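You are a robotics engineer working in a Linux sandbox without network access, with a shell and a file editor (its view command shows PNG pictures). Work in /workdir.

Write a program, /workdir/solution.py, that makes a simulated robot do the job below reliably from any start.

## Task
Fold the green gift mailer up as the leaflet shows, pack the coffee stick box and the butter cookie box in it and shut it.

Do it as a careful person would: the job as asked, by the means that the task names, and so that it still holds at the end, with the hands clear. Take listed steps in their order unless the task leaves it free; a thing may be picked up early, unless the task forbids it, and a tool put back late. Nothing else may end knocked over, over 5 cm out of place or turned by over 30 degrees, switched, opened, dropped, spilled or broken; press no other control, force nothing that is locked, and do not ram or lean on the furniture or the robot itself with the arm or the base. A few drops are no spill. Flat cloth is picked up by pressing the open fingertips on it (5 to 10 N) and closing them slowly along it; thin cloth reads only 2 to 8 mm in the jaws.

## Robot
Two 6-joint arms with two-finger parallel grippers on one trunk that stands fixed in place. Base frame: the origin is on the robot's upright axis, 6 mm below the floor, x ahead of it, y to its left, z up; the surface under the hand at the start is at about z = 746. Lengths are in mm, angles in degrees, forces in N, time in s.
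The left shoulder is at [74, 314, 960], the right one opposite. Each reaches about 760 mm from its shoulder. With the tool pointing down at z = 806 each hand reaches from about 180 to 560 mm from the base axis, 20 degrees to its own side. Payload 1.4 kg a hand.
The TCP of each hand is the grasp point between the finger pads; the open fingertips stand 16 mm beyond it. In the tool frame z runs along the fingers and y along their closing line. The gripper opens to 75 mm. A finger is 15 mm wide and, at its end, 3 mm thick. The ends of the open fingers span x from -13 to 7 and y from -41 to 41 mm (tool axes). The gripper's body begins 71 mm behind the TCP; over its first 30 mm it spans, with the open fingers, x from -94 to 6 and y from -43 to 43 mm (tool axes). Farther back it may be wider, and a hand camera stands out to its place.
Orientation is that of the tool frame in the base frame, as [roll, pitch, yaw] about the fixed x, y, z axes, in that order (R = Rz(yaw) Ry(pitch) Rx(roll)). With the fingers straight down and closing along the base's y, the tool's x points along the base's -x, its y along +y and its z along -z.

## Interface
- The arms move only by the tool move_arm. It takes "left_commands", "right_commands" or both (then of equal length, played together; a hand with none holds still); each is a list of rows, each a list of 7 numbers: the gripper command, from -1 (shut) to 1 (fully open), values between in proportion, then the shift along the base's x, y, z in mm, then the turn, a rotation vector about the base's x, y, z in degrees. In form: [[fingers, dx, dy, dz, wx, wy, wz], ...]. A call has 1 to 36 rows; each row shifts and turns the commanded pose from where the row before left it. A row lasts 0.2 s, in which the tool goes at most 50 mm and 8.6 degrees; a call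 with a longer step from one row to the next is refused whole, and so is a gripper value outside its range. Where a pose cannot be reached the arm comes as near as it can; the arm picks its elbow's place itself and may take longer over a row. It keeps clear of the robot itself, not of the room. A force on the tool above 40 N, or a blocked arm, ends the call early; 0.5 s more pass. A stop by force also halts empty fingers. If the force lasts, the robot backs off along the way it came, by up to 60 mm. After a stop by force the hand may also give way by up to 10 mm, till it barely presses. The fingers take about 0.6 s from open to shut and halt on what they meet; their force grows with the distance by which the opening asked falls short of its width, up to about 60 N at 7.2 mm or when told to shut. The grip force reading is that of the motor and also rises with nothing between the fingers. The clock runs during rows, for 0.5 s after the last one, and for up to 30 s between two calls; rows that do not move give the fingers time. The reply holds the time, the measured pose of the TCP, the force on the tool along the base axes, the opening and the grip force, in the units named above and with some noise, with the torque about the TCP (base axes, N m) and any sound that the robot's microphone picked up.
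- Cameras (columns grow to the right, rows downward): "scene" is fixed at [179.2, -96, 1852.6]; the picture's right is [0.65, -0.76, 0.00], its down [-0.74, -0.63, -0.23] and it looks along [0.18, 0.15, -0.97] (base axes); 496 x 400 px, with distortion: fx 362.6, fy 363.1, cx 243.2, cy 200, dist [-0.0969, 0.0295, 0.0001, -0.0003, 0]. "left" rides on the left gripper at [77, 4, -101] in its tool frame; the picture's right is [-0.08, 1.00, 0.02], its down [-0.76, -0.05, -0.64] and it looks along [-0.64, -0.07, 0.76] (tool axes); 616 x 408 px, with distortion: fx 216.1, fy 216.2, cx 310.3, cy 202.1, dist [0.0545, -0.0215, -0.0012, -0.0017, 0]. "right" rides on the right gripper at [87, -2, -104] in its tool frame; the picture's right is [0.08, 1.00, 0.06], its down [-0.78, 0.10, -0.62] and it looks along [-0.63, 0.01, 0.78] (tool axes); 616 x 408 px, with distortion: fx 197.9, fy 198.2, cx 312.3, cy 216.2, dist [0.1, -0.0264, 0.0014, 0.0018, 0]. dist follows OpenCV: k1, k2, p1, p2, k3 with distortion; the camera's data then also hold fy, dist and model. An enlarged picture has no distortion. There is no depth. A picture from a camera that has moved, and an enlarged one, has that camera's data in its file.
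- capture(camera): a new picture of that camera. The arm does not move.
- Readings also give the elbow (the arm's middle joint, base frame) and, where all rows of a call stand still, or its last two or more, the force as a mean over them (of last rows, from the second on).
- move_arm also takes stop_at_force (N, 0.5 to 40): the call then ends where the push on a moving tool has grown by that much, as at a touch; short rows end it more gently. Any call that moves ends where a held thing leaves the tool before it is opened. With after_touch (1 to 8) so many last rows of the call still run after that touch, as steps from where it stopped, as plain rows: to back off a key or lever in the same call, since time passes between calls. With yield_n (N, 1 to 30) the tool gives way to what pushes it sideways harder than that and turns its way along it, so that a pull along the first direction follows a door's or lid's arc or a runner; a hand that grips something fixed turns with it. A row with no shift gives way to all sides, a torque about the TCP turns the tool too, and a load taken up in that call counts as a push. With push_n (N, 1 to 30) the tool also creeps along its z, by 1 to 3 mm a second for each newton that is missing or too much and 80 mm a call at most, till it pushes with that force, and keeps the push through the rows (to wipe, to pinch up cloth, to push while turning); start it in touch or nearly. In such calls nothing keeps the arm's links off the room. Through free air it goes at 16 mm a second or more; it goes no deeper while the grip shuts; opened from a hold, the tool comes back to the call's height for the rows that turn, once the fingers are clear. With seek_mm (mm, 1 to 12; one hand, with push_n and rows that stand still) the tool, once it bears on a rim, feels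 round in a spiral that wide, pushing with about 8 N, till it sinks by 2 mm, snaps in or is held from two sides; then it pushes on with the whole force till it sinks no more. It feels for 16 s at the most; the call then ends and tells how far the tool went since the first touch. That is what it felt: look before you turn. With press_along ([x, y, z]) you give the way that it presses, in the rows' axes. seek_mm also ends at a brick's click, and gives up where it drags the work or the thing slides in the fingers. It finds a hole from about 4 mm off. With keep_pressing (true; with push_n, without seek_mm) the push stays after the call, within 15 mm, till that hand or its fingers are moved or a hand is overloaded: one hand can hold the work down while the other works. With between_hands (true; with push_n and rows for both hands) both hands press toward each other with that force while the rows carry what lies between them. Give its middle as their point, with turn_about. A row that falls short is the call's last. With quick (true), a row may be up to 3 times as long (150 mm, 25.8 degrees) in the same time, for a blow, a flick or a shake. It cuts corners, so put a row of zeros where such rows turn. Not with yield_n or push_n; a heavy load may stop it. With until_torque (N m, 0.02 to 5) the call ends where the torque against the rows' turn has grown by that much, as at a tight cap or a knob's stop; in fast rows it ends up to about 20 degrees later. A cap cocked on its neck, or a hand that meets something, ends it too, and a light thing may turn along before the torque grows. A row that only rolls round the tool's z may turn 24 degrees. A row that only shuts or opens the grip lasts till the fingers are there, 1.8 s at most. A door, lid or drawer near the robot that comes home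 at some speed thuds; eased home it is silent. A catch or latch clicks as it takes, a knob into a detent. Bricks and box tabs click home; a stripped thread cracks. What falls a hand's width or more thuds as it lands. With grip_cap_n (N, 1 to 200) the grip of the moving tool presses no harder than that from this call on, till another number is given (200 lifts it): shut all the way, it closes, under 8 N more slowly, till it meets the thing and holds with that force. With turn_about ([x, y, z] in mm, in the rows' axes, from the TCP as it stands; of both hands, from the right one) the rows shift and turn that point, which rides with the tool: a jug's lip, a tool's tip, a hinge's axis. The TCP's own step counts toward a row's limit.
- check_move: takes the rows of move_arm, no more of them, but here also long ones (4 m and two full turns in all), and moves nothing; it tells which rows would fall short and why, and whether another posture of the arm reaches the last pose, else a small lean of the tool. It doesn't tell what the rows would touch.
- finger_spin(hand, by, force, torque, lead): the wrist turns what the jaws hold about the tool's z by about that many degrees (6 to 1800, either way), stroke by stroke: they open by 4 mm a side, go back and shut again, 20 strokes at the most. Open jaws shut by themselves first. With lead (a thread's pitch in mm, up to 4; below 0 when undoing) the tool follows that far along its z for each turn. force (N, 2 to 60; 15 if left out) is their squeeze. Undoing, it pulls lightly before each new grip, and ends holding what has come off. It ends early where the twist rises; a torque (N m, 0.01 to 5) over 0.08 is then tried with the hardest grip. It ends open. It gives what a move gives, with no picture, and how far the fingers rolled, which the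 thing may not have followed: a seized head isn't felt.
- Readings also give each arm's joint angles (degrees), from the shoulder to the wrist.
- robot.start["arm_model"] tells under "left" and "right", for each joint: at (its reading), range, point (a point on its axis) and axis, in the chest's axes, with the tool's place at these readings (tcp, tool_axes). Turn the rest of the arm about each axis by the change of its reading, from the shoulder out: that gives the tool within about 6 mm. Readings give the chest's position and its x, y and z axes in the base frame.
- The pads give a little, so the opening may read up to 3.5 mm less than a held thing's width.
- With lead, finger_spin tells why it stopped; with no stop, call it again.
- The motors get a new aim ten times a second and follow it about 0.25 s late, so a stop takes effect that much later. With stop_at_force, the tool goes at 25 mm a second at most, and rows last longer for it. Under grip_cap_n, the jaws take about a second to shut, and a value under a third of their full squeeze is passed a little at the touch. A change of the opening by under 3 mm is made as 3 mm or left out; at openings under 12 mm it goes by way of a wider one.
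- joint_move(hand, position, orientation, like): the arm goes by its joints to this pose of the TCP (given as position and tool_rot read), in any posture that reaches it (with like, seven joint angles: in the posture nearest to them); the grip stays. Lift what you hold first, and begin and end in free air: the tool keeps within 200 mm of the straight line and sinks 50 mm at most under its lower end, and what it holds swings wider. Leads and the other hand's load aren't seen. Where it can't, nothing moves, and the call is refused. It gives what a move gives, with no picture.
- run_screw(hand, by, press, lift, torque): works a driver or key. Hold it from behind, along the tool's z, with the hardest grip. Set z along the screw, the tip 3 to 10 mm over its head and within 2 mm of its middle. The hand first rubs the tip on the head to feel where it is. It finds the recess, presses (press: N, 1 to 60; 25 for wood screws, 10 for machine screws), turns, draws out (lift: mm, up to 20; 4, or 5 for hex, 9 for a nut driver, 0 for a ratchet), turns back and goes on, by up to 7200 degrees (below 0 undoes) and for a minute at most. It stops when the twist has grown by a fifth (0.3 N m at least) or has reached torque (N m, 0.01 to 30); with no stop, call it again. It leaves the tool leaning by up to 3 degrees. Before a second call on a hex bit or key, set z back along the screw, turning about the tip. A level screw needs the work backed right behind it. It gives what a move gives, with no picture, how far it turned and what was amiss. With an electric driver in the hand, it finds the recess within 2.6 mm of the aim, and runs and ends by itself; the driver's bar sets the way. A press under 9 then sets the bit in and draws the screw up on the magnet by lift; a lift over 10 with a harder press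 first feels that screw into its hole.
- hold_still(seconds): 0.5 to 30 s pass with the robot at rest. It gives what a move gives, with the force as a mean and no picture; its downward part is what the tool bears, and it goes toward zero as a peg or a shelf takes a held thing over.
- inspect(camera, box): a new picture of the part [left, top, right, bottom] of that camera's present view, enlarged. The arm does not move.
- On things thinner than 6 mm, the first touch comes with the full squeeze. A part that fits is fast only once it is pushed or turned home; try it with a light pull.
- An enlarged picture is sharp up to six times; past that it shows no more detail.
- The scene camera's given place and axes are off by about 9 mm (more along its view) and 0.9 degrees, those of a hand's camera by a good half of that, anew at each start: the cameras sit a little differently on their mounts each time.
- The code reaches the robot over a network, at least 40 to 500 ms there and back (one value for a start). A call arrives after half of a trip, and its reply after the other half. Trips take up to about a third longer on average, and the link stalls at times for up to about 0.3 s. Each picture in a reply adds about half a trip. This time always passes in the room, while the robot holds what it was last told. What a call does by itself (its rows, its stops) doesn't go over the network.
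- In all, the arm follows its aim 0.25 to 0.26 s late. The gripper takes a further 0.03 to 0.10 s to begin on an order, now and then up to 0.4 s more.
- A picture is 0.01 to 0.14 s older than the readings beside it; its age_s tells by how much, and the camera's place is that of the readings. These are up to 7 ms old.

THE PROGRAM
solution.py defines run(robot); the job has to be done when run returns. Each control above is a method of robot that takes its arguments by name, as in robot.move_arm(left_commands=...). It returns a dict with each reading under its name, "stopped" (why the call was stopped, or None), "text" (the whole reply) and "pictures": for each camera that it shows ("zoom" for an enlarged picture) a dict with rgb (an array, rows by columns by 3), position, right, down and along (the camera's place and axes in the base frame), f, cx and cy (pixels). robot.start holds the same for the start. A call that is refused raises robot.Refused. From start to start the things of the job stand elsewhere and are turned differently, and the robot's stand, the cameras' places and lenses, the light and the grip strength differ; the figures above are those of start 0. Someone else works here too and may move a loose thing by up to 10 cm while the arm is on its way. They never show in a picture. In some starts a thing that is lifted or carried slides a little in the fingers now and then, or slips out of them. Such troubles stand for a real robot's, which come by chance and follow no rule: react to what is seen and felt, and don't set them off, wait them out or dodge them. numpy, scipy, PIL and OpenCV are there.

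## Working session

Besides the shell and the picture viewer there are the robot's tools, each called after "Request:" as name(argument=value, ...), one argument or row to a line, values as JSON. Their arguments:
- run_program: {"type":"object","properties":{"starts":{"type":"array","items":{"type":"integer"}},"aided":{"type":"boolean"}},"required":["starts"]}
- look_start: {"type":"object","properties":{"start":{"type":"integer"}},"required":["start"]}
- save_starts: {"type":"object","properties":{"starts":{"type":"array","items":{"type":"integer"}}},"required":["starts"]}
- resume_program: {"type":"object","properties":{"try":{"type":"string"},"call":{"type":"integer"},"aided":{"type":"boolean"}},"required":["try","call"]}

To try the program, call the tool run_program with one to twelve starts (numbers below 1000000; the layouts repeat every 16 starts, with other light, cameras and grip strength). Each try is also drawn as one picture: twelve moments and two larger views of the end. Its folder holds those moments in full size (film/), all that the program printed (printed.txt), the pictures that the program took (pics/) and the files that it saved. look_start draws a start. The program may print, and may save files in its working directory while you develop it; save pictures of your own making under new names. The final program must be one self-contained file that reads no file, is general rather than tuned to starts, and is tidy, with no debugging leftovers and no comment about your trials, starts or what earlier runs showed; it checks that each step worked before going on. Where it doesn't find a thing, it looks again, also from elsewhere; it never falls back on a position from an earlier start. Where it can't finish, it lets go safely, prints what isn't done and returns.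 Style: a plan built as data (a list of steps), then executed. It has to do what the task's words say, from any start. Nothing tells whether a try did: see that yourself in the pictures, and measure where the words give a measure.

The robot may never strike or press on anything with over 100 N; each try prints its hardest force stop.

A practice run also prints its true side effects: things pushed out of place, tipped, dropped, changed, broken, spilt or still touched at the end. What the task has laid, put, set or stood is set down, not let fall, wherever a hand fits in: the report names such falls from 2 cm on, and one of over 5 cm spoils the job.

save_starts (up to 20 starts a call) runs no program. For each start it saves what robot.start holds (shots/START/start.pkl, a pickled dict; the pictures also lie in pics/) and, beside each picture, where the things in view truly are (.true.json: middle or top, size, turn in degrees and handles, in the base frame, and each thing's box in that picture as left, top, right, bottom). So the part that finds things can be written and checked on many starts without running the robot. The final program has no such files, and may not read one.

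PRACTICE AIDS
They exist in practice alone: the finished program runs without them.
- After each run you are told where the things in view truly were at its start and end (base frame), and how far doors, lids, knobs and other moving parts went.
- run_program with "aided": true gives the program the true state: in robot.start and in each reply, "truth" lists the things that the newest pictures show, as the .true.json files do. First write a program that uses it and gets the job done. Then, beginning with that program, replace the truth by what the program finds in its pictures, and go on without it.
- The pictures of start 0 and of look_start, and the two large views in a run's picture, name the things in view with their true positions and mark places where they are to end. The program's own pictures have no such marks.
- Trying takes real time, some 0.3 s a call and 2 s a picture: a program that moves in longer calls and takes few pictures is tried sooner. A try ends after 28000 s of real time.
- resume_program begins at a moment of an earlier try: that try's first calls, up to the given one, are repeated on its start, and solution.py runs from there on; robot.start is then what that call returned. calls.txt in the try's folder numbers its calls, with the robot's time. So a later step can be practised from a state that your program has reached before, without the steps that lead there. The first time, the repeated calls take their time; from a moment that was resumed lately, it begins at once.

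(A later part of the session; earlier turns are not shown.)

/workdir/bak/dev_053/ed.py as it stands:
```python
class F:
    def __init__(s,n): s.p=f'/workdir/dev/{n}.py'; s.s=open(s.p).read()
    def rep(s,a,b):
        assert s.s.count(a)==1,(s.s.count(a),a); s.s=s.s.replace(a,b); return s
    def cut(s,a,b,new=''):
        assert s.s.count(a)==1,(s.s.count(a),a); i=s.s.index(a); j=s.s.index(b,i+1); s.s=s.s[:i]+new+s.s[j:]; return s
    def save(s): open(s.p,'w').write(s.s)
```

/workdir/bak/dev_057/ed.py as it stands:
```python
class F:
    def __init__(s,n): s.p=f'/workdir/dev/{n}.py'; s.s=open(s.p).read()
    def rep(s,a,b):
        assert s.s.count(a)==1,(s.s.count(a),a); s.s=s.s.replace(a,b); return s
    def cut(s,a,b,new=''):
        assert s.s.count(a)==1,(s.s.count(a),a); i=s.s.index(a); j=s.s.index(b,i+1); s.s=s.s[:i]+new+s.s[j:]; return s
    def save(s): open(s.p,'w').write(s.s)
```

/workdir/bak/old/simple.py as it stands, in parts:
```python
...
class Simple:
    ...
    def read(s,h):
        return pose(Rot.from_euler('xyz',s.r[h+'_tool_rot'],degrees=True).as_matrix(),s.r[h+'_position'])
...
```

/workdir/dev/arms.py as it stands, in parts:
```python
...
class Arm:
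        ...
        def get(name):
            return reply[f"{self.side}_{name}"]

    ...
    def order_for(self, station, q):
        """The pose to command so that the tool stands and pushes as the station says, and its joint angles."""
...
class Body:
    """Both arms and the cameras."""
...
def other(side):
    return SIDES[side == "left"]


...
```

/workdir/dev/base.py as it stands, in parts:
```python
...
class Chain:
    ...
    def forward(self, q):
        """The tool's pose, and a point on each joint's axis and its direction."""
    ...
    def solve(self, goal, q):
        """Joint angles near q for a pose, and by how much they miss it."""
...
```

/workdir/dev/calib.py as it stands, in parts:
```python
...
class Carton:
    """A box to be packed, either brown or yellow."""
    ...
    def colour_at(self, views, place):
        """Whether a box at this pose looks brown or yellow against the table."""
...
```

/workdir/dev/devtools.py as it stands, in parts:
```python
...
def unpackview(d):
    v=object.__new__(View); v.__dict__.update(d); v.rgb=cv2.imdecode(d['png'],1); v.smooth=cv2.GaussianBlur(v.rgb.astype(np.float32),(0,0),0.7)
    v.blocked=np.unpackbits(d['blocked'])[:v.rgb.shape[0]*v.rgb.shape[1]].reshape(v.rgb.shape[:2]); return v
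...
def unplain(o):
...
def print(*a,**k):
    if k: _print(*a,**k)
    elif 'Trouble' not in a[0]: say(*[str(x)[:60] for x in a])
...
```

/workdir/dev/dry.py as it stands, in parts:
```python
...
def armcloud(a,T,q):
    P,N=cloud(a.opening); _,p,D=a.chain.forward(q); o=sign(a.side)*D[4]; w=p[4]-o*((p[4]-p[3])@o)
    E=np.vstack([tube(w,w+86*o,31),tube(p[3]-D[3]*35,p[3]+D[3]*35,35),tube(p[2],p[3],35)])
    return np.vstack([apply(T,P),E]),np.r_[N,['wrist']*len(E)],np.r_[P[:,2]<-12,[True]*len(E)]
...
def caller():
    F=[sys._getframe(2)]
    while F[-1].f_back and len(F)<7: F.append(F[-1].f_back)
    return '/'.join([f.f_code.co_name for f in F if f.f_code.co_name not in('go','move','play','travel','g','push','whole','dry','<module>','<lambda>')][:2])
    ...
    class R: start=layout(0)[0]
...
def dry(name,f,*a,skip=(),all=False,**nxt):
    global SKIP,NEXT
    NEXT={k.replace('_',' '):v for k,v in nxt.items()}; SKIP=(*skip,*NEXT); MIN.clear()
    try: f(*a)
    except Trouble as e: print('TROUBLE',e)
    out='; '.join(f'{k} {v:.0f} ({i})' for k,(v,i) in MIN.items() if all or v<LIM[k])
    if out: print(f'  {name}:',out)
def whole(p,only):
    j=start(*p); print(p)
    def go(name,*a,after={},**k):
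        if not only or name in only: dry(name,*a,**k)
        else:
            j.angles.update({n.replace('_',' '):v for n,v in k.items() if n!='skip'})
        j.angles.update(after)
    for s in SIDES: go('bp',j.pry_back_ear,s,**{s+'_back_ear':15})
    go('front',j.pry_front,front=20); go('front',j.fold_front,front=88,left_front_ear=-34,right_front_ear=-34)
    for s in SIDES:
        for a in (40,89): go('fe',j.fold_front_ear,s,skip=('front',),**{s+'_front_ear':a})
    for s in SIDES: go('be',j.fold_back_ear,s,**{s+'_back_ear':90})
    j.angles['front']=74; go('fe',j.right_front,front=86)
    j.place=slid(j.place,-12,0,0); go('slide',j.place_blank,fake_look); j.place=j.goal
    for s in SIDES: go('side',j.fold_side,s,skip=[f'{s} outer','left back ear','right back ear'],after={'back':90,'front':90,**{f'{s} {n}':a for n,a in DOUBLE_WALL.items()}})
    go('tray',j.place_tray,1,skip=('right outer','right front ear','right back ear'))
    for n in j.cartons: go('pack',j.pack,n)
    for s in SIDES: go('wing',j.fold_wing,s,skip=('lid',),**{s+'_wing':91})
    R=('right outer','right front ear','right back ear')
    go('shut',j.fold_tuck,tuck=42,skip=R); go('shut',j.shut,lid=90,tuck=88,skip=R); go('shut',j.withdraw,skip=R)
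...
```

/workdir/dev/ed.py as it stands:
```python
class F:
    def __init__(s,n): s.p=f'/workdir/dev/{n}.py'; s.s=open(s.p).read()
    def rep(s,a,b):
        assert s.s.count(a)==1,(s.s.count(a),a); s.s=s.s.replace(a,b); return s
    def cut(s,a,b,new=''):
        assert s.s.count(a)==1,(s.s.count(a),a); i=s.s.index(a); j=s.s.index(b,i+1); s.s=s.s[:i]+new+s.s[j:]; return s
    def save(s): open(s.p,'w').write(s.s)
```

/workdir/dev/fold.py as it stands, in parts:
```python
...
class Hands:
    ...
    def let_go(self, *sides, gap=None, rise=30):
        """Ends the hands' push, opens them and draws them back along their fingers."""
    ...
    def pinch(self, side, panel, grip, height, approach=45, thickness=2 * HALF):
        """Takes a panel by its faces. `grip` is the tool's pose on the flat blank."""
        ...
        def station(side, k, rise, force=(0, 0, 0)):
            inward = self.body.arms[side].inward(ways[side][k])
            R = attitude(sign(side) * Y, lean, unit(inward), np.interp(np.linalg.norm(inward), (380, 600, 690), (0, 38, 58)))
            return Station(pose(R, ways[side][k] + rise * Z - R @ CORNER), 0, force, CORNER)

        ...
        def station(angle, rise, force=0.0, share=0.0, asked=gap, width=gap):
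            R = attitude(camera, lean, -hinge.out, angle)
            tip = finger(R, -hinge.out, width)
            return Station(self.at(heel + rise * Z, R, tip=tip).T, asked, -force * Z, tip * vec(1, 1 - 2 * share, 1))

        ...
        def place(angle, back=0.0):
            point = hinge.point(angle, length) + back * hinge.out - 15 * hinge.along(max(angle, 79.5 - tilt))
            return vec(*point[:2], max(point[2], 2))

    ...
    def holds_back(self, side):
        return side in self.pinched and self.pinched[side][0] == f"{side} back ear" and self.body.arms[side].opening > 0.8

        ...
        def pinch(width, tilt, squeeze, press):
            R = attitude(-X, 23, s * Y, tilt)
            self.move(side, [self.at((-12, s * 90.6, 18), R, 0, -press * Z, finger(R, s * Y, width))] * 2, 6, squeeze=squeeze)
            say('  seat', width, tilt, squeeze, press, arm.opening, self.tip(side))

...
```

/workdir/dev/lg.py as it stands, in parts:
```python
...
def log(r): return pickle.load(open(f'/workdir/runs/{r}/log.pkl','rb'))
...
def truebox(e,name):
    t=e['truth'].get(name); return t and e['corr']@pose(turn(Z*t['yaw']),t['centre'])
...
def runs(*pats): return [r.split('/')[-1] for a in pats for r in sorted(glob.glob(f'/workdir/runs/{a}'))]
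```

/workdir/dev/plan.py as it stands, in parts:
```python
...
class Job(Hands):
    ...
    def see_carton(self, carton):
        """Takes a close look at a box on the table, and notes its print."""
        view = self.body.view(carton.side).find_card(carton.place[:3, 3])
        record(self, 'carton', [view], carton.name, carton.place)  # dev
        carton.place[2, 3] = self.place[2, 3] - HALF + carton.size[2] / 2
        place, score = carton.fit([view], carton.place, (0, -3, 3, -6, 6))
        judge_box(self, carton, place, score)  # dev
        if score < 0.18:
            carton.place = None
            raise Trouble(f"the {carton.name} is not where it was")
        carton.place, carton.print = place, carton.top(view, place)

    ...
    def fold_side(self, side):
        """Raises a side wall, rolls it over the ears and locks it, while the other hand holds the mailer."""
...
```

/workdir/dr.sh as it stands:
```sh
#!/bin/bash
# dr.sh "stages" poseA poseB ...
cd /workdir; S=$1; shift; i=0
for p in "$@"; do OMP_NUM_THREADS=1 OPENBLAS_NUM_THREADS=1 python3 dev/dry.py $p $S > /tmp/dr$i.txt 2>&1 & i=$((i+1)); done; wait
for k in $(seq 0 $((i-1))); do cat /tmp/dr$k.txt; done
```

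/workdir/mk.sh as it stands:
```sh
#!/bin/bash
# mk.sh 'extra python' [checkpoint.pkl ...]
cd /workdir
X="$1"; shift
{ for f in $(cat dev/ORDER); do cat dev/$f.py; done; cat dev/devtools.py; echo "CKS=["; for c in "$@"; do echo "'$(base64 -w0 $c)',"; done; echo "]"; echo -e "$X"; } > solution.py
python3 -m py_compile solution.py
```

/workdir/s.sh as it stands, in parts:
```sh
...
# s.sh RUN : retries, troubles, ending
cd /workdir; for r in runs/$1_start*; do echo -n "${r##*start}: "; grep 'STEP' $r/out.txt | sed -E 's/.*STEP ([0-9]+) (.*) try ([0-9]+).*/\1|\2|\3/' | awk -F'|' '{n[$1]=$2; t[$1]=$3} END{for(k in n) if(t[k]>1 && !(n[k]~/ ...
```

```bash
cd /workdir && sed -n 1,75p dev/dry.py | cut -c1-240; ls runs | tail -40 | tr '\n' ' '
```

```text
# offline run of manoeuvres with perfect arms; prints the least clearances of each
exec(open('/workdir/dev/off.py').read())
from scipy.spatial import ConvexHull, cKDTree
def surf(P,d=9):
    H=ConvexHull(P,qhull_options='QJ'); out=[]
    for a,b,c in P[H.simplices]:
        n=int(max(np.linalg.norm(a-b),np.linalg.norm(a-c),np.linalg.norm(c-b))/d)+1
        out+=[a+(b-a)*i/n+(c-a)*j/n for i in range(n+1) for j in range(n+1-i)]
    out=np.array(out); _,i=np.unique(np.round(out/4),axis=0,return_index=True); return np.vstack([P,out[i]])
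def blk(xs,ys,zs): return np.array([(x,y,z) for x in xs for y in ys for z in zs],float)
_C={}
def cloud(g):
    g=int(round(g/3)*3)
    if g not in _C:
        hp=hand_pieces(g); cyl=np.array([(-44+30*cos(a),30*sin(a),z) for a in range(0,360,30) for z in(-86,-265)])
        parts=[('rail',hp[0]),('motor',cyl),('cam',blk((72,99),(-14,14),(-120,-90))),('stalk',blk((-15,85),(-6,6),(-124,-112)))]+[('fing',p) for p in hp[2:]]
        S=[surf(p) for _,p in parts]; _C[g]=(np.vstack(S),np.concatenate([[n]*len(s) for (n,_),s in zip(parts,S)]))
    return _C[g]
MIN={}
def tube(a,b,r):
    d=unit(b-a); u=unit(cross(d,(.1,.2,1))); w=cross(d,u); n=int(np.linalg.norm(b-a)/12)+2
    t=np.radians(np.arange(0,360,30))[:,None]
    return (a+(b-a)*np.linspace(0,1,n)[:,None,None]+r*(np.cos(t)*u+np.sin(t)*w)).reshape(-1,3)
def armcloud(a,T,q):
    P,N=cloud(a.opening); _,p,D=a.chain.forward(q); o=sign(a.side)*D[4]; w=p[4]-o*((p[4]-p[3])@o)
    E=np.vstack([tube(w,w+86*o,31),tube(p[3]-D[3]*35,p[3]+D[3]*35,35),tube(p[2],p[3],35)])
    return np.vstack([apply(T,P),E]),np.r_[N,['wrist']*len(E)],np.r_[P[:,2]<-12,[True]*len(E)]
def low(k,v,info=''):
    if k not in MIN or v<MIN[k][0]: MIN[k]=(v,info)
def panel_dist(P,name,T):
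    p=apply(inv(T),P); pn=PANELS[name]
    return np.hypot(np.maximum((p@pn.outward.T-pn.limit).max(1),0),np.maximum(np.abs(p[:,2])-1.5,0))
import inspect as _i
def caller():
    F=[sys._getframe(2)]
    while F[-1].f_back and len(F)<7: F.append(F[-1].f_back)
    return '/'.join([f.f_code.co_name for f in F if f.f_code.co_name not in('go','move','play','travel','g','push','whole','dry','<module>','<lambda>')][:2])
def fake_play(self,paths,most=None,**o):
    who=caller()
    for k in range(max(map(len,paths.values()))):
        for side,path in paths.items():
            a=self.arms[side]; a.station=path[min(k,len(path)-1)]
            a.sent,a.q=a.order_for(a.station,a.q); a.reading=a.chain.forward(a.q)[0]; a.opening=max(a.station.gap,FLOOR)
            miss=np.linalg.norm(twist_between(a.reading,a.aim)); tag=f'{side[0]}:{who}'
            qs=a.chain.solve(a.sent,a.q)[0]; m=np.minimum(np.minimum(a.q,qs)-a.chain.low,a.chain.high-np.maximum(a.q,qs))
            low('joint',m.min()-miss,f'{tag} j{m.argmin()}'); low('elbow',a.q[2],tag)
            W,N,up=armcloud(a,a.reading,a.q)
            if JOB.load and JOB.load[0].side==side:
                c,G=JOB.load; B=apply(a.reading@inv(G),surf(c.corners(c.place))); W,N,up=np.vstack([W,B]),np.r_[N,['load']*len(B)],np.r_[up,[False]*len(B)]
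            C=armcloud(a,a.sent,qs)[0]; low('far',JOB.place[0,3]+290-(W[:,0]-0.3*(W[:,2]-750)).max(),tag)
            for Q in (W,C): low('base',np.maximum(Q[:,0]-170,Q[:,2]-860).min(),tag)
            b=self.arms[other(side)]; Wb=armcloud(b,b.reading,b.q)[0]; Cb=apply(b.sent@inv(b.reading),Wb)
            if np.linalg.norm(a.reading[:3,3]-b.reading[:3,3])<400:
                low('hands',cKDTree(Wb).query(W,distance_upper_bound=30)[0].min(),tag); low('cmd',cKDTree(Cb).query(C,distance_upper_bound=30)[0].min(),tag)
            i=W[up,2].argmin(); low('table',W[up,2][i]-JOB.place[2,3],f'{tag} {N[up][i]}')
            F=frames(JOB.place,JOB.angles)
            for n in CREASES:
                if any(JOB.angles.get(x,0)>3 for x in ancestors(n)):
                    moving=any(x in SKIP for x in ancestors(n))
                    if moving and not who.startswith('reach'): continue
                    d=panel_dist(W,n,F[n]); low('own' if moving else 'card',d.min(),f'{tag} {N[d.argmin()]}-{n}')
Body.play=fake_play; Body.wait=lambda s,t:None
def say(*a): pass
peek=keep=record=anchor=judge=judge_box=say
def fake_look(self,busy=None):
    free=[s for s in SIDES if s!=busy and s not in self.holding and s not in self.pinched]
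    if free: self.aside(*free)
    self.angles.update(NEXT); self.unsure={}; return True
Hands.look=fake_look; Job.see_carton=lambda s,c:None; Body.view=lambda *a:None; Carton.match=lambda s,v,p:(p,1); Job.check_load=lambda s:None
def tolerant(f):
    def g(self,*a,**k):
        try: return f(self,*a,**k)
        except Trouble as e:
            if 'missed' not in str(e): raise
    return g
050_start62 050_start63 051_start49 052_start49 052_start52 052_start53 052_start56 052_start58 052_start61 052_start62 052_start63 052_start67 052_start73 052_start76 053_start52 053_start53 053_start56 053_start58 053_start61 053_start64 053_start66 053_start70 053_start71 053_start75 053_start81 054_start75 055_start15 056_start75 057_start83 057_start84 057_start85 057_start86 057_start87 057_start88 057_start89 057_start91 057_start92 057_start94 057_start95 057_start96 
```

```bash
cd /workdir && sed -n 75,100p dev/dry.py | cut -c1-220; cat > /tmp/h4.py <<'EOF'
__name__='x'
exec(open('/workdir/dev/dry.py').read())
import glob
_fp=Body.play; ON=False; R={}
def pl(self,paths,most=None,**o):
    for k in range(max(map(len,paths.values()))):
        for side,path in paths.items():
            a=self.arms[side]; a.station=path[min(k,len(path)-1)]
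            a.sent,a.q=a.order_for(a.station,a.q); a.reading=a.chain.forward(a.q)[0]; a.opening=max(a.station.gap,10)
    if ON and caller().split('/')[-1] in('curl','seat','fold_side'):
        for cmd in(0,1):
            (A,NA,_),(B,NB,_)=[armcloud(a,a.sent,a.chain.solve(a.sent,a.q)[0]) if cmd else armcloud(a,a.reading,a.q) for a in self.arms.values()]
            d,i=cKDTree(B).query(A); key=(caller().split('/')[-1],cmd); R[key]=min(R.get(key,99),round(d.min()))
Body.play=pl
for d in sorted(glob.glob('/workdir/runs/057_*'))+sorted(glob.glob('/workdir/runs/053_*')):
    n=[l for l in open(d+'/out.txt') if 'lock the right side wall try 1' in l]
    if not n: continue
    ck=pickle.loads(zlib.decompress(open(f"{d}/ck_{n[0][1:n[0].index(']')]}.pkl",'rb').read()))
    j=JOB=unplain(ck['job']); NEXT={}; R={}; ON=True
    try: j.fold_side('right')
    except Trouble as e: pass
    print(d[-11:],j.place[:2,3].round(),R)
EOF
python3 /tmp/h4.py
```

```text
    return g
Hands.pinch=tolerant(Hands.pinch)
_seat=Hands.seat
def seat(self,side):
    global FLOOR
    FLOOR=9; self.body.arms[side].opening=9
    try: _seat(self,side)
    except Trouble: pass
    self.body.clicks=2
    pass; FLOOR=0; return True
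Hands.seat=seat; FLOOR=0
def start(x,y=0,h=0,z=745):
    global JOB
    class R: start=layout(0)[0]
    JOB=Job(R); JOB.place=JOB.goal=pose(turn(Z*h),(x,y,z))
    for c,s in zip(JOB.cartons.values(),(1,-1)): c.place=pose(turn(Z*20),(390,y+s*340,z+8))
    JOB.best=pose(p=(max(x,392),0,z)); JOB.table=t=object.__new__(Table); t.shape=(320,520); t.room=np.full(t.shape,99,np.float32)
    return JOB
LIM=dict(far=10,joint=3,elbow=25,base=3,hands=12,cmd=10,table=10,card=3,own=-1)
SKIP=()
def dry(name,f,*a,skip=(),all=False,**nxt):
    global SKIP,NEXT
    NEXT={k.replace('_',' '):v for k,v in nxt.items()}; SKIP=(*skip,*NEXT); MIN.clear()
    try: f(*a)
    except Trouble as e: print('TROUBLE',e)
    out='; '.join(f'{k} {v:.0f} ({i})' for k,(v,i) in MIN.items() if all or v<LIM[k])Traceback (most recent call last):
  File "/tmp/h4.py", line 18, in <module>
    ck=pickle.loads(zlib.decompress(open(f"{d}/ck_{n[0][1:n[0].index(']')]}.pkl",'rb').read()))
                    ^^^^
NameError: name 'zlib' is not defined. Did you mean: 'climb'? Or did you forget to import 'zlib'?
```

```bash
cd /workdir && cat dev/off.py dev/lg.py | cut -c1-200; sed -i 's#^import glob#import glob,zlib\n_d=open("/workdir/dev/devtools.py").read(); exec(_d[_d.index("def unplain"):_d.index("def keep")])#' /tmp/h4.py; python3 /tmp/h4.py
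```

```text
import sys,json,pickle
exec(''.join(open(f'/workdir/dev/{m}.py').read() for m in open('/workdir/dev/ORDER').read().split()))
np.set_printoptions(precision=1,suppress=True,linewidth=200)
say=print
def layout(n):
    st=pickle.load(open(f'/workdir/shots/{n}/start.pkl','rb')); T={}
    for c in ('scene','left','right'):
        d=json.load(open(f'/workdir/shots/{n}/pics/000_{c}.true.json'))
        for t in (d if isinstance(d,list) else d.get('things',d)): T[t['name'].replace('green gift mailer','').strip()]=t
    m=T.get('')
    return st,(pose(turn(Z*(m['yaw']+90)),m['centre']) if m else None),T
# helpers for run logs
exec(open('/workdir/dev/off.py').read())
_say=say; exec(open('/workdir/dev/devtools.py').read()); say=print=_print
def log(r): return pickle.load(open(f'/workdir/runs/{r}/log.pkl','rb'))
def views(e):
    vs=[unpackview(d) for d in e['views']]
    return [v.find_card(e['place'][:3,3]) for v in vs]
def bright(im): return np.ascontiguousarray((255*(im/255)**0.7).astype('uint8'))
def sheet(ims,n,w=400,out='/workdir/pics/m.png',labels=None,h=None):
    h=h or int(w*0.68); T=[]
    for k,im in enumerate(ims):
        s=min(w/im.shape[1],h/im.shape[0]); t=np.zeros((h,w,3),'uint8'); r=cv2.resize(im,None,fx=s,fy=s,interpolation=cv2.INTER_AREA if s<1 else cv2.INTER_CUBIC)[:h,:w]; t[:r.shape[0],:r.shape[1]]=r
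        if labels: cv2.putText(t,str(labels[k]),(4,14),0,0.5,(0,255,255),1)
        T.append(t)
    T+=[T[0]*0]*(-len(T)%n)
    cv2.imwrite(out,np.vstack([np.hstack(T[i:i+n]) for i in range(0,len(T),n)])[...,::-1])
def truebox(e,name):
    t=e['truth'].get(name); return t and e['corr']@pose(turn(Z*t['yaw']),t['centre'])
import glob
def ck(r,step):
    for f in sorted(glob.glob(f'/workdir/runs/{r}/ck_*.pkl'),key=lambda f:int(f.split('_')[-1][:-4])):
        d=pickle.loads(zlib.decompress(open(f,'rb').read()))
        if step in d['step']: return unplain(d['job'])
def runs(*pats): return [r.split('/')[-1] for a in pats for r in sorted(glob.glob(f'/workdir/runs/{a}'))]
057_start83 [405.   7.] {('fold_side', 0): 21, ('fold_side', 1): 25, ('curl', 0): 24, ('curl', 1): 33, ('seat', 0): 21, ('seat', 1): 30}
057_start84 [352.  33.] {('fold_side', 0): 11, ('fold_side', 1): 15, ('curl', 0): 19, ('curl', 1): 24, ('seat', 0): 11, ('seat', 1): 19}
057_start85 [369. -20.] {('fold_side', 0): 12, ('fold_side', 1): 8, ('curl', 0): 15, ('curl', 1): 26, ('seat', 0): 12, ('seat', 1): 15}
057_start86 [390.  -8.] {('fold_side', 0): 20, ('fold_side', 1): 29, ('curl', 0): 29, ('curl', 1): 37, ('seat', 0): 21, ('seat', 1): 32}
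057_start87 [418.  18.] {('fold_side', 0): 31, ('fold_side', 1): 35, ('curl', 0): 39, ('curl', 1): 46, ('seat', 0): 31, ('seat', 1): 38}
057_start88 [400. -16.] {('fold_side', 0): 20, ('fold_side', 1): 25, ('curl', 0): 24, ('curl', 1): 35, ('seat', 0): 21, ('seat', 1): 30}
057_start89 [394. -31.] {('fold_side', 0): 29, ('fold_side', 1): 28, ('curl', 0): 32, ('curl', 1): 42, ('seat', 0): 29, ('seat', 1): 38}
057_start92 [401. -13.] {('fold_side', 0): 38, ('fold_side', 1): 39, ('curl', 0): 38, ('curl', 1): 50, ('seat', 0): 38, ('seat', 1): 49}
057_start94 [401. -22.] {('fold_side', 0): 34, ('fold_side', 1): 29, ('curl', 0): 38, ('curl', 1): 47, ('seat', 0): 35, ('seat', 1): 41}
057_start95 [355. -31.] {('fold_side', 0): 34, ('fold_side', 1): 35, ('curl', 0): 35, ('curl', 1): 43, ('seat', 0): 34, ('seat', 1): 43}
057_start96 [399.  -1.] {('fold_side', 0): 31, ('fold_side', 1): 34, ('curl', 0): 37, ('curl', 1): 42, ('seat', 0): 31, ('seat', 1): 38}
053_start53 [361. -41.] {('fold_side', 0): 21, ('fold_side', 1): 20, ('curl', 0): 25, ('curl', 1): 33, ('seat', 0): 21, ('seat', 1): 28}
053_start56 [402. -38.] {('fold_side', 0): 24, ('fold_side', 1): 26, ('curl', 0): 24, ('curl', 1): 36, ('seat', 0): 24, ('seat', 1): 35}
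053_start58 [361.  -8.] {('fold_side', 0): 23, ('fold_side', 1): 30, ('curl', 0): 30, ('curl', 1): 34, ('seat', 0): 22, ('seat', 1): 27}
053_start61 [421.   4.] {('fold_side', 0): 31, ('fold_side', 1): 33, ('curl', 0): 30, ('curl', 1): 49, ('seat', 0): 31, ('seat', 1): 44}
053_start64 [427. -12.] {('fold_side', 0): 39, ('fold_side', 1): 37, ('curl', 0): 39, ('curl', 1): 50, ('seat', 0): 39, ('seat', 1): 48}
053_start66 [389. -10.] {('fold_side', 0): 27, ('fold_side', 1): 30, ('curl', 0): 36, ('curl', 1): 47, ('seat', 0): 28, ('seat', 1): 37}
053_start70 [349. -17.] {('fold_side', 0): 21, ('fold_side', 1): 22, ('curl', 0): 28, ('curl', 1): 36, ('seat', 0): 22, ('seat', 1): 32}
053_start71 [433.  18.] {('fold_side', 0): 29, ('fold_side', 1): 31, ('curl', 0): 36, ('curl', 1): 45, ('seat', 0): 29, ('seat', 1): 40}
053_start75 [427.  12.] {('fold_side', 0): 46, ('fold_side', 1): 49, ('curl', 0): 47, ('curl', 1): 58, ('seat', 0): 46, ('seat', 1): 58}
053_start81 [391. -28.] {('fold_side', 0): 13, ('fold_side', 1): 11, ('curl', 0): 14, ('curl', 1): 27, ('seat', 0): 13, ('seat', 1): 21}
```

```bash
cd /workdir && cat > /tmp/e2.py <<'EOF'
import sys; sys.path.insert(0,'/workdir/dev')
from ed import F
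f=F('fold')
f.rep('''        for tilt in (4, 8, 10):
            pinch(20, tilt, 60, 2)
            if arm.opening < 13:
                break
''','''        for tilt in (5, 8, 10):
            pinch(20, tilt, 60, 2)
            if arm.opening < 13:
                break
        if not self.holds_back(other(side)):
            self.let_go(other(side), gap=30, rise=60)
''')
f.rep('''till both its tabs have clicked into their slots."""
        s, arm''','''till both its tabs have clicked into their slots.

        Unless the other hand holds the back wall up, it makes room for the wrist."""
        s, arm''')
f.save()
EOF
python3 /tmp/e2.py; python3 /tmp/h4.py | head -4
cat > /tmp/col.py <<'EOF'
exec(open('/workdir/dev/lg.py').read())
say=lambda *a:None
n=bad=0
for r in runs('057_*','053_*','052_*'):
    try: L=log(r)
    except Exception: continue
    for e in L:
        if e['tag'] in('survey','refind'):
            vs=[unpackview(d) for d in e['views']]
            for c in (Carton("coffee stick box", (125, 46, 19), "brown"),Carton("butter cookie box", (115, 44, 19), "yellow")):
                P=truebox(e,c.name)
                if P is None: continue
                n+=1
                if c.colour_at(vs,P)!=c.colour: bad+=1; print(r,e['n'],c.name,P[:3,3]-e['place'][:3,3])
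print(n,bad)
EOF
python3 /tmp/col.py; for s in 89 92 95 94; do grep -n "left side wall try" runs/057_start$s/out.txt; done
```

```text
057_start83 [405.   7.] {('fold_side', 0): 99, ('fold_side', 1): 99, ('curl', 0): 24, ('curl', 1): 33, ('seat', 0): 32, ('seat', 1): 34}
057_start84 [352.  33.] {('fold_side', 0): 99, ('fold_side', 1): 99, ('curl', 0): 19, ('curl', 1): 24, ('seat', 0): 23, ('seat', 1): 25}
057_start85 [369. -20.] {('fold_side', 0): 99, ('fold_side', 1): 99, ('curl', 0): 15, ('curl', 1): 26, ('seat', 0): 22, ('seat', 1): 20}
057_start86 [390.  -8.] {('fold_side', 0): 99, ('fold_side', 1): 99, ('curl', 0): 29, ('curl', 1): 37, ('seat', 0): 34, ('seat', 1): 39}
98 0
154:[541] STEP 21 raise and lock the left side wall try 1 time 870.6 real 998
185:[635] STEP 21 raise and lock the left side wall try 2 time 1002.2 real 1247
155:[550] STEP 21 raise and lock the left side wall try 1 time 691.1 real 876
187:[645] STEP 21 raise and lock the left side wall try 2 time 791.3 real 1056
140:[483] STEP 21 raise and lock the left side wall try 1 time 604.3 real 734
171:[576] STEP 21 raise and lock the left side wall try 2 time 702.2 real 914
152:[507] STEP 21 raise and lock the left side wall try 1 time 667.6 real 808
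194:[649] STEP 21 raise and lock the left side wall try 2 time 818.8 real 1106
```

```bash
cd /workdir && ./mk.sh 'MAX_TROUBLE=8' && cp -r dev bak/dev_058
sed -i 's/if score < 0.18:/if score < 0.2:/' dev/plan.py && ./mk.sh 'MAX_TROUBLE=8' && ./dr.sh "side" 392,0,0 362,20,6 | cut -c1-250
```

```text
(392, 0, 0)
  side: card 0 (l:follow/curl fing-left front ear)
  side: card 0 (l:hold_wall/fold_side fing-left front ear)
(362, 20, 6)
  side: card 0 (l:follow/curl fing-left front ear)
  side: card 0 (l:hold_wall/fold_side fing-left front ear)
```

Request:
run_program(
  starts=[85,89,91,92,94,95,82,90,93,97,99,103],
  aided=true,
)

```text
start 85: the program ran to its end; ended at 951 s after 798 calls; force stops 0; side effects: none; picture: runs/058_start85/film.png
truly, at the start (base frame, mm): green gift mailer middle [351.0, 111.0, 746.0], turned -69.0 degrees; coffee stick box middle [424.0, 396.0, 754.0], turned 29.0 degrees; green gift mailer inside top [355.0, 113.0, 748.0], turned -69.0 degrees; butter cookie box middle [546.0, -198.0, 754.0], turned 129.0 degrees; green station plug middle [421.0, 545.0, 751.0], turned -82.0 degrees; blue station plug middle [409.0, 594.0, 750.0], turned -107.0 degrees; green gift mailer left inner wall middle [282.0, 288.0, 746.0], turned to 0.0 degrees (shut 90.0, open 0.0); green gift mailer left wall top middle [295.0, 256.0, 746.0], turned to 0.0 degrees (shut 90.0, open 0.0); red station plug middle [622.0, -346.0, 750.0], turned 103.0 degrees; yellow station plug middle [630.0, -380.0, 750.0], turned 103.0 degrees; green gift mailer left outer wall middle [307.0, 223.0, 746.0], turned to -0.0 degrees (shut 90.0, open 0.0); purple station plug middle [639.0, -414.0, 750.0], turned 103.0 degrees; green gift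 mailer left back ear middle [390.0, 243.0, 746.0], turned to 0.0 degrees (shut 90.0, open 0.0); green gift mailer left front ear middle [233.0, 182.0, 746.0], turned to -0.0 degrees (shut 90.0, open 0.0); green gift mailer right inner wall middle [420.0, -65.0, 746.0], turned to 0.0 degrees (shut 90.0, open 0.0); green gift mailer right front ear middle [312.0, -21.0, 746.0], turned to -0.0 degrees (shut 90.0, open 0.0)
truly, at the end (base frame, mm): green gift mailer middle [388.0, 2.0, 746.0], turned -82.0 degrees; coffee stick box middle [424.0, 396.0, 754.0], turned 29.0 degrees; green gift mailer inside top [392.0, 2.0, 748.0], turned -82.0 degrees; butter cookie box middle [546.0, -199.0, 754.0], turned 130.0 degrees; green station plug middle [421.0, 545.0, 751.0], turned -82.0 degrees; blue station plug middle [409.0, 594.0, 750.0], turned -107.0 degrees; green gift mailer left lid wing middle [433.0, 109.0, 862.0], turned to 0.9 degrees (shut 90.0, open 0.0); yellow station plug middle [630.0, -380.0, 750.0], turned 103.0 degrees; purple station plug middle [639.0, -414.0, 750.0], turned 103.0 degrees; red station plug middle [622.0, -346.0, 750.0], turned 103.0 degrees; green gift mailer left wall top middle [376.0, 86.0, 810.0], turned to 81.4 degrees (shut 90.0, open 0.0); green station lead middle [630.0, 555.0, 747.0]; blue station lead middle [598.0, 663.0, 747.0]; green gift mailer right wall top middle [400.0, -83.0, 811.0], turned to 69.9 degrees (shut 90.0, open 0.0); green gift mailer left outer wall middle [376.0, 89.0, 778.0], turned to 89.6 degrees (shut 90.0, open 0.0); green gift mailer right lid wing middle [462.0, -89.0, 862.0], turned to 0.5 degrees (shut 90.0, open 0.0)
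truly, parts that move: green gift mailer left inner wall turns from 90 (shut) to 0 (open) degrees: 0 at the start, 0 to 109.4 on the way, 97.9 at the end; green gift mailer left wall top turns from 90 (shut) to 0 (open) degrees: 0 at the start, -0.1 to 99.3 on the way, 81.4 at the end; green gift mailer left outer wall turns from 90 (shut) to 0 (open) degrees: -0 at the start, -0.2 to 90.4 on the way, 89.6 at the end; green gift mailer left back ear turns from 90 (shut) to 0 (open) degrees: 0 at the start, 0 to 156.1 on the way, 89.5 at the end; green gift mailer left front ear turns from 90 (shut) to 0 (open) degrees: -0 at the start, -68.2 to 156.5 on the way, 89.5 at the end; green gift mailer right inner wall turns from 90 (shut) to 0 (open) degrees: 0 at the start, 0 to 109.1 on the way, 106.7 at the end; green gift mailer right front ear turns from 90 (shut) to 0 (open) degrees: -0 at the start, -68.2 to 156.8 on the way, 89.5 at the end; green gift mailer left lid wing turns from 90 (shut) to 0 (open) degrees: 0 at the start, 0 to 0.9 on the way, 0.9 at the end

start 89: the program ran to its end; ended at 1617 s after 1034 calls; force stops 0; side effects: none; picture: runs/058_start89/film.png
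truly, at the start (base frame, mm): green gift mailer middle [396.0, -95.0, 751.0], turned -136.0 degrees; coffee stick box middle [444.0, 147.0, 759.0], turned -47.0 degrees; green gift mailer inside top [399.0, -98.0, 753.0], turned -136.0 degrees; butter cookie box middle [293.0, -418.0, 759.0], turned 104.0 degrees; green gift mailer right back ear middle [377.0, -231.0, 751.0], turned to 0.0 degrees (shut 90.0, open 0.0); green gift mailer right wall top middle [285.0, -202.0, 751.0], turned to 0.0 degrees (shut 90.0, open 0.0); green gift mailer right outer wall middle [310.0, -178.0, 751.0], turned to -0.0 degrees (shut 90.0, open 0.0); green gift mailer front wall middle [337.0, -33.0, 751.0], turned to 0.0 degrees (shut 90.0, open 0.0); green gift mailer right lid wing middle [442.0, -286.0, 751.0], turned to 0.0 degrees (shut 90.0, open 0.0); green gift mailer right inner wall middle [260.0, -226.0, 751.0], turned to 0.0 degrees (shut 90.0, open 0.0); green gift mailer back wall middle [456.0, -156.0, 751.0], turned to -0.0 degrees (shut 90.0, open 0.0); green gift mailer right front ear middle [260.0, -110.0, 751.0], turned to -0.0 degrees (shut 90.0, open 0.0); green gift mailer left front ear middle [416.0, 41.0, 751.0], turned to -0.0 degrees (shut 90.0, open 0.0); green gift mailer lid middle [514.0, -217.0, 751.0], turned to -0.0 degrees (shut 90.0, open 0.0); green gift mailer left outer wall middle [483.0, -11.0, 751.0], turned to -0.0 degrees (shut 90.0, open 0.0); green gift mailer tuck flap middle [570.0, -274.0, 751.0], turned to -0.0 degrees (shut 90.0, open 0.0)
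truly, at the end (base frame, mm): green gift mailer middle [390.0, 3.0, 751.0], turned -91.0 degrees; red station plug middle [379.0, -618.0, 755.0], turned 78.0 degrees; yellow station plug middle [371.0, -652.0, 755.0], turned 78.0 degrees; purple station plug middle [364.0, -687.0, 755.0], turned 78.0 degrees; green station plug middle [568.0, 294.0, 756.0], turned 78.0 degrees; blue station plug middle [583.0, 311.0, 755.0], turned -110.0 degrees; green gift mailer left wall top middle [391.0, 88.0, 815.0], turned to 83.5 degrees (shut 90.0, open 0.0); green gift mailer right wall top middle [389.0, -82.0, 815.0], turned to 81.4 degrees (shut 90.0, open 0.0); green gift mailer left outer wall middle [391.0, 91.0, 783.0], turned to 89.6 degrees (shut 90.0, open 0.0)
truly, parts that move: green gift mailer right back ear turns from 90 (shut) to 0 (open) degrees: 0 at the start, 0 to 155.4 on the way, 90 at the end; green gift mailer right wall top turns from 90 (shut) to 0 (open) degrees: 0 at the start, -0.1 to 99.4 on the way, 81.4 at the end; green gift mailer right outer wall turns from 90 (shut) to 0 (open) degrees: -0 at the start, -0 to 90.4 on the way, 89.6 at the end; green gift mailer front wall turns from 90 (shut) to 0 (open) degrees: 0 at the start, 0 to 159.8 on the way, 89.4 at the end; green gift mailer right lid wing turns from 90 (shut) to 0 (open) degrees: 0 at the start, 0 to 167.2 on the way, 95.8 at the end; green gift mailer right inner wall turns from 90 (shut) to 0 (open) degrees: 0 at the start, 0 to 112.8 on the way, 98.2 at the end; green gift mailer back wall turns from 90 (shut) to 0 (open) degrees: -0 at the start, -0 to 91.2 on the way, 91 at the end; green gift mailer right front ear turns from 90 (shut) to 0 (open) degrees: -0 at the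 start, -73.8 to 158.1 on the way, 89.7 at the end

start 91: the program ran to its end; ended at 1302 s after 901 calls; force stops 0; side effects: none; picture: runs/058_start91/film.png
truly, at the start (base frame, mm): green gift mailer middle [467.0, 121.0, 732.0], turned -53.0 degrees; coffee stick box middle [461.0, 444.0, 740.0], turned 5.0 degrees; green gift mailer inside top [470.0, 123.0, 734.0], turned -53.0 degrees; butter cookie box middle [624.0, -179.0, 740.0], turned 99.0 degrees; green gift mailer left inner wall middle [354.0, 272.0, 732.0], turned to 0.0 degrees (shut 90.0, open 0.0); purple station plug middle [718.0, -411.0, 736.0], turned 100.0 degrees; yellow station plug middle [712.0, -377.0, 736.0], turned 100.0 degrees; green gift mailer left wall top middle [374.0, 245.0, 732.0], turned to 0.0 degrees (shut 90.0, open 0.0); red station plug middle [706.0, -342.0, 736.0], turned 100.0 degrees; blue station plug middle [534.0, 612.0, 736.0], turned -82.0 degrees; green gift mailer left outer wall middle [395.0, 217.0, 732.0], turned to -0.0 degrees (shut 90.0, open 0.0); green gift mailer left back ear middle [469.0, 258.0, 732.0], turned to 0.0 degrees (shut 90.0, open 0.0); green station plug middle [585.0, 536.0, 736.0], turned 158.0 degrees; green gift mailer left front ear middle [335.0, 157.0, 732.0], turned to -0.0 degrees (shut 90.0, open 0.0)
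truly, at the end (base frame, mm): green gift mailer middle [442.0, 16.0, 732.0], turned -88.0 degrees; blue station plug middle [534.0, 612.0, 736.0], turned -82.0 degrees; green station plug middle [585.0, 536.0, 736.0], turned 158.0 degrees
truly, parts that move: green gift mailer left inner wall turns from 90 (shut) to 0 (open) degrees: 0 at the start, 0 to 108.8 on the way, 97.7 at the end; green gift mailer left wall top turns from 90 (shut) to 0 (open) degrees: 0 at the start, -0.1 to 99.2 on the way, 81.6 at the end; green gift mailer left outer wall turns from 90 (shut) to 0 (open) degrees: -0 at the start, -0.1 to 90.4 on the way, 89.6 at the end; green gift mailer left back ear turns from 90 (shut) to 0 (open) degrees: 0 at the start, 0 to 156.2 on the way, 89.5 at the end; green gift mailer left front ear turns from 90 (shut) to 0 (open) degrees: -0 at the start, -72.3 to 158.1 on the way, 89.5 at the end; green gift mailer left lid wing turns from 90 (shut) to 0 (open) degrees: 0 at the start, 0 to 167.6 on the way, 95.2 at the end; green gift mailer lid turns from 90 (shut) to 0 (open) degrees: -0 at the start, -2.4 to 91.4 on the way, 91.4 at the end; green gift mailer back wall turns from 90 (shut) to 0 (open) degrees: -0 at the start, -0 to 91.2 on the way, 91 at the end

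start 92: the program ran to its end; ended at 1135 s after 922 calls; force stops 0; side effects: none; picture: runs/058_start92/film.png
truly, at the start (base frame, mm): green gift mailer middle [348.0, 222.0, 751.0], turned -63.0 degrees; coffee stick box middle [382.0, 553.0, 759.0], turned 104.0 degrees; green gift mailer inside top [351.0, 224.0, 753.0], turned -63.0 degrees; butter cookie box middle [454.0, -106.0, 759.0], turned 8.0 degrees; green gift mailer left back ear middle [374.0, 357.0, 751.0], turned to 0.0 degrees (shut 90.0, open 0.0); green gift mailer left outer wall middle [293.0, 329.0, 751.0], turned to -0.0 degrees (shut 90.0, open 0.0); green gift mailer left wall top middle [278.0, 360.0, 751.0], turned to 0.0 degrees (shut 90.0, open 0.0); green gift mailer left inner wall middle [262.0, 391.0, 751.0], turned to 0.0 degrees (shut 90.0, open 0.0); green gift mailer left lid wing middle [454.0, 388.0, 751.0], turned to 0.0 degrees (shut 90.0, open 0.0); green gift mailer back wall middle [424.0, 261.0, 751.0], turned to -0.0 degrees (shut 90.0, open 0.0); green gift mailer left front ear middle [223.0, 281.0, 751.0], turned to -0.0 degrees (shut 90.0, open 0.0); green gift mailer lid middle [499.0, 299.0, 751.0], turned to -0.0 degrees (shut 90.0, open 0.0); green gift mailer front wall middle [272.0, 184.0, 751.0], turned to 0.0 degrees (shut 90.0, open 0.0); green gift mailer tuck flap middle [570.0, 335.0, 751.0], turned to -0.0 degrees (shut 90.0, open 0.0); green gift mailer right back ear middle [472.0, 163.0, 751.0], turned to 0.0 degrees (shut 90.0, open 0.0); green gift mailer right lid wing middle [544.0, 209.0, 751.0], turned to 0.0 degrees (shut 90.0, open 0.0)
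truly, at the end (base frame, mm): green gift mailer middle [389.0, 3.0, 751.0], turned -87.0 degrees; green station plug middle [421.0, 687.0, 755.0], turned 64.0 degrees; blue station plug middle [429.0, 742.0, 755.0], turned -132.0 degrees; green gift mailer left wall top middle [385.0, 89.0, 815.0], turned to 80.5 degrees (shut 90.0, open 0.0); purple station plug middle [597.0, -329.0, 755.0], turned 101.0 degrees; green gift mailer left outer wall middle [384.0, 92.0, 783.0], turned to 89.6 degrees (shut 90.0, open 0.0); yellow station plug middle [590.0, -294.0, 755.0], turned 101.0 degrees; green gift mailer left inner wall middle [385.0, 85.0, 784.0], turned to 98.8 degrees (shut 90.0, open 0.0)
truly, parts that move: green gift mailer left back ear turns from 90 (shut) to 0 (open) degrees: 0 at the start, 0 to 156.4 on the way, 89.5 at the end; green gift mailer left outer wall turns from 90 (shut) to 0 (open) degrees: -0 at the start, -0 to 90.4 on the way, 89.6 at the end; green gift mailer left wall top turns from 90 (shut) to 0 (open) degrees: 0 at the start, -0.1 to 99.1 on the way, 80.5 at the end; green gift mailer left inner wall turns from 90 (shut) to 0 (open) degrees: 0 at the start, 0 to 106.2 on the way, 98.8 at the end; green gift mailer left lid wing turns from 90 (shut) to 0 (open) degrees: 0 at the start, 0 to 167.6 on the way, 94.1 at the end; green gift mailer back wall turns from 90 (shut) to 0 (open) degrees: -0 at the start, -0 to 91.2 on the way, 91.1 at the end; green gift mailer left front ear turns from 90 (shut) to 0 (open) degrees: -0 at the start, -71.5 to 157.5 on the way, 89.5 at the end; green gift mailer lid turns from 90 (shut) to 0 (open) degrees: -0 at the start, -1.9 to 91.4 on the way, 91.4 at the end

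start 94: the program ran to its end; ended at 1163 s after 908 calls; force stops 0; side effects: none; picture: runs/058_start94/film.png
truly, at the start (base frame, mm): green gift mailer middle [403.0, 41.0, 750.0], turned -70.0 degrees; coffee stick box middle [471.0, 357.0, 758.0], turned -102.0 degrees; green gift mailer inside top [407.0, 42.0, 752.0], turned -70.0 degrees; butter cookie box middle [540.0, -222.0, 758.0], turned -85.0 degrees; green gift mailer left wall top middle [349.0, 186.0, 750.0], turned to 0.0 degrees (shut 90.0, open 0.0); green gift mailer left outer wall middle [361.0, 153.0, 750.0], turned to -0.0 degrees (shut 90.0, open 0.0); green gift mailer left inner wall middle [337.0, 218.0, 750.0], turned to 0.0 degrees (shut 90.0, open 0.0); green gift mailer left back ear middle [444.0, 172.0, 750.0], turned to 0.0 degrees (shut 90.0, open 0.0); green gift mailer left front ear middle [286.0, 113.0, 750.0], turned to -0.0 degrees (shut 90.0, open 0.0); green gift mailer back wall middle [483.0, 70.0, 750.0], turned to -0.0 degrees (shut 90.0, open 0.0); green gift mailer front wall middle [323.0, 11.0, 750.0], turned to 0.0 degrees (shut 90.0, open 0.0); green gift mailer left lid wing middle [527.0, 194.0, 750.0], turned to 0.0 degrees (shut 90.0, open 0.0); green gift mailer lid middle [562.0, 100.0, 750.0], turned to -0.0 degrees (shut 90.0, open 0.0); green gift mailer right outer wall middle [445.0, -72.0, 750.0], turned to -0.0 degrees (shut 90.0, open 0.0); green gift mailer right back ear middle [520.0, -32.0, 750.0], turned to 0.0 degrees (shut 90.0, open 0.0); green gift mailer right front ear middle [362.0, -91.0, 750.0], turned to -0.0 degrees (shut 90.0, open 0.0)
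truly, at the end (base frame, mm): green gift mailer middle [389.0, 1.0, 750.0], turned -90.0 degrees; green station plug middle [504.0, 525.0, 755.0], turned -85.0 degrees; blue station plug middle [507.0, 571.0, 754.0], turned -125.0 degrees; yellow station plug middle [579.0, -439.0, 754.0], turned 94.0 degrees; red station plug middle [576.0, -405.0, 754.0], turned 94.0 degrees; purple station plug middle [581.0, -474.0, 754.0], turned 94.0 degrees; green gift mailer right wall top middle [388.0, -84.0, 814.0], turned to 81.7 degrees (shut 90.0, open 0.0); green gift mailer right outer wall middle [388.0, -87.0, 782.0], turned to 89.6 degrees (shut 90.0, open 0.0); green gift mailer right inner wall middle [388.0, -80.0, 783.0], turned to 97.6 degrees (shut 90.0, open 0.0); green gift mailer right lid wing middle [390.0, -74.0, 788.0], turned to 94.5 degrees (shut 90.0, open 0.0)
truly, parts that move: green gift mailer left wall top turns from 90 (shut) to 0 (open) degrees: 0 at the start, -0.1 to 99.2 on the way, 82.5 at the end; green gift mailer left outer wall turns from 90 (shut) to 0 (open) degrees: -0 at the start, -0 to 90.4 on the way, 89.6 at the end; green gift mailer left inner wall turns from 90 (shut) to 0 (open) degrees: 0 at the start, 0 to 109.9 on the way, 96.8 at the end; green gift mailer left back ear turns from 90 (shut) to 0 (open) degrees: 0 at the start, 0 to 153.9 on the way, 89.5 at the end; green gift mailer left front ear turns from 90 (shut) to 0 (open) degrees: -0 at the start, -72.2 to 157.1 on the way, 89.5 at the end; green gift mailer back wall turns from 90 (shut) to 0 (open) degrees: -0 at the start, -0 to 91.2 on the way, 91 at the end; green gift mailer front wall turns from 90 (shut) to 0 (open) degrees: 0 at the start, 0 to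 159.1 on the way, 89.3 at the end; green gift mailer left lid wing turns from 90 (shut) to 0 (open) degrees: 0 at the start, 0 to 167.5 on the way, 94.1 at the end

start 95: the program ran to its end; ended at 1051 s after 856 calls; force stops 0; side effects: none; picture: runs/058_start95/film.png
truly, at the start (base frame, mm): green gift mailer middle [372.0, 36.0, 750.0], turned -97.0 degrees; coffee stick box middle [484.0, 309.0, 758.0], turned -63.0 degrees; green gift mailer inside top [376.0, 35.0, 752.0], turned -97.0 degrees; butter cookie box middle [377.0, -385.0, 758.0], turned -45.0 degrees; green gift mailer left wall top middle [391.0, 189.0, 750.0], turned to 0.0 degrees (shut 90.0, open 0.0); green gift mailer left inner wall middle [395.0, 223.0, 750.0], turned to 0.0 degrees (shut 90.0, open 0.0); green gift mailer left outer wall middle [386.0, 155.0, 750.0], turned to -0.0 degrees (shut 90.0, open 0.0); green gift mailer left front ear middle [302.0, 154.0, 750.0], turned to -0.0 degrees (shut 90.0, open 0.0); green gift mailer left back ear middle [469.0, 133.0, 750.0], turned to 0.0 degrees (shut 90.0, open 0.0); green gift mailer right inner wall middle [349.0, -152.0, 750.0], turned to 0.0 degrees (shut 90.0, open 0.0); green gift mailer right wall top middle [353.0, -118.0, 750.0], turned to 0.0 degrees (shut 90.0, open 0.0); green gift mailer front wall middle [287.0, 46.0, 750.0], turned to 0.0 degrees (shut 90.0, open 0.0); green gift mailer right front ear middle [275.0, -62.0, 750.0], turned to -0.0 degrees (shut 90.0, open 0.0); green gift mailer right outer wall middle [357.0, -83.0, 750.0], turned to -0.0 degrees (shut 90.0, open 0.0); green gift mailer back wall middle [457.0, 25.0, 750.0], turned to -0.0 degrees (shut 90.0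, open 0.0); green gift mailer right back ear middle [442.0, -83.0, 750.0], turned to 0.0 degrees (shut 90.0, open 0.0)
truly, at the end (base frame, mm): green gift mailer middle [390.0, 0.0, 750.0], turned -91.0 degrees; red station plug middle [383.0, -509.0, 754.0], turned 80.0 degrees; yellow station plug middle [377.0, -543.0, 754.0], turned 80.0 degrees; purple station plug middle [370.0, -578.0, 754.0], turned 80.0 degrees; green station plug middle [542.0, 410.0, 755.0], turned -99.0 degrees; blue station plug middle [608.0, 444.0, 755.0], turned -134.0 degrees; green gift mailer right wall top middle [389.0, -85.0, 814.0], turned to 81.4 degrees (shut 90.0, open 0.0); green gift mailer right outer wall middle [389.0, -88.0, 782.0], turned to 89.6 degrees (shut 90.0, open 0.0); green gift mailer right inner wall middle [389.0, -81.0, 783.0], turned to 97.9 degrees (shut 90.0, open 0.0); green gift mailer right lid wing middle [390.0, -74.0, 788.0], turned to 95.8 degrees (shut 90.0, open 0.0)
truly, parts that move: green gift mailer left wall top turns from 90 (shut) to 0 (open) degrees: 0 at the start, -0.1 to 99.2 on the way, 83.2 at the end; green gift mailer left inner wall turns from 90 (shut) to 0 (open) degrees: 0 at the start, 0 to 110.5 on the way, 96.1 at the end; green gift mailer left outer wall turns from 90 (shut) to 0 (open) degrees: -0 at the start, -0.1 to 90.4 on the way, 89.6 at the end; green gift mailer left front ear turns from 90 (shut) to 0 (open) degrees: -0 at the start, -68 to 157.1 on the way, 89.5 at the end; green gift mailer left back ear turns from 90 (shut) to 0 (open) degrees: 0 at the start, 0 to 153.9 on the way, 89.5 at the end; green gift mailer right inner wall turns from 90 (shut) to 0 (open) degrees: 0 at the start, 0 to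 111 on the way, 97.9 at the end; green gift mailer right wall top turns from 90 (shut) to 0 (open) degrees: 0 at the start, -0.1 to 99.3 on the way, 81.4 at the end; green gift mailer front wall turns from 90 (shut) to 0 (open) degrees: 0 at the start, 0 to 158.1 on the way, 89.3 at the end

start 82: the program ran to its end; ended at 1461 s after 965 calls; force stops 0; side effects: none; picture: runs/058_start82/film.png
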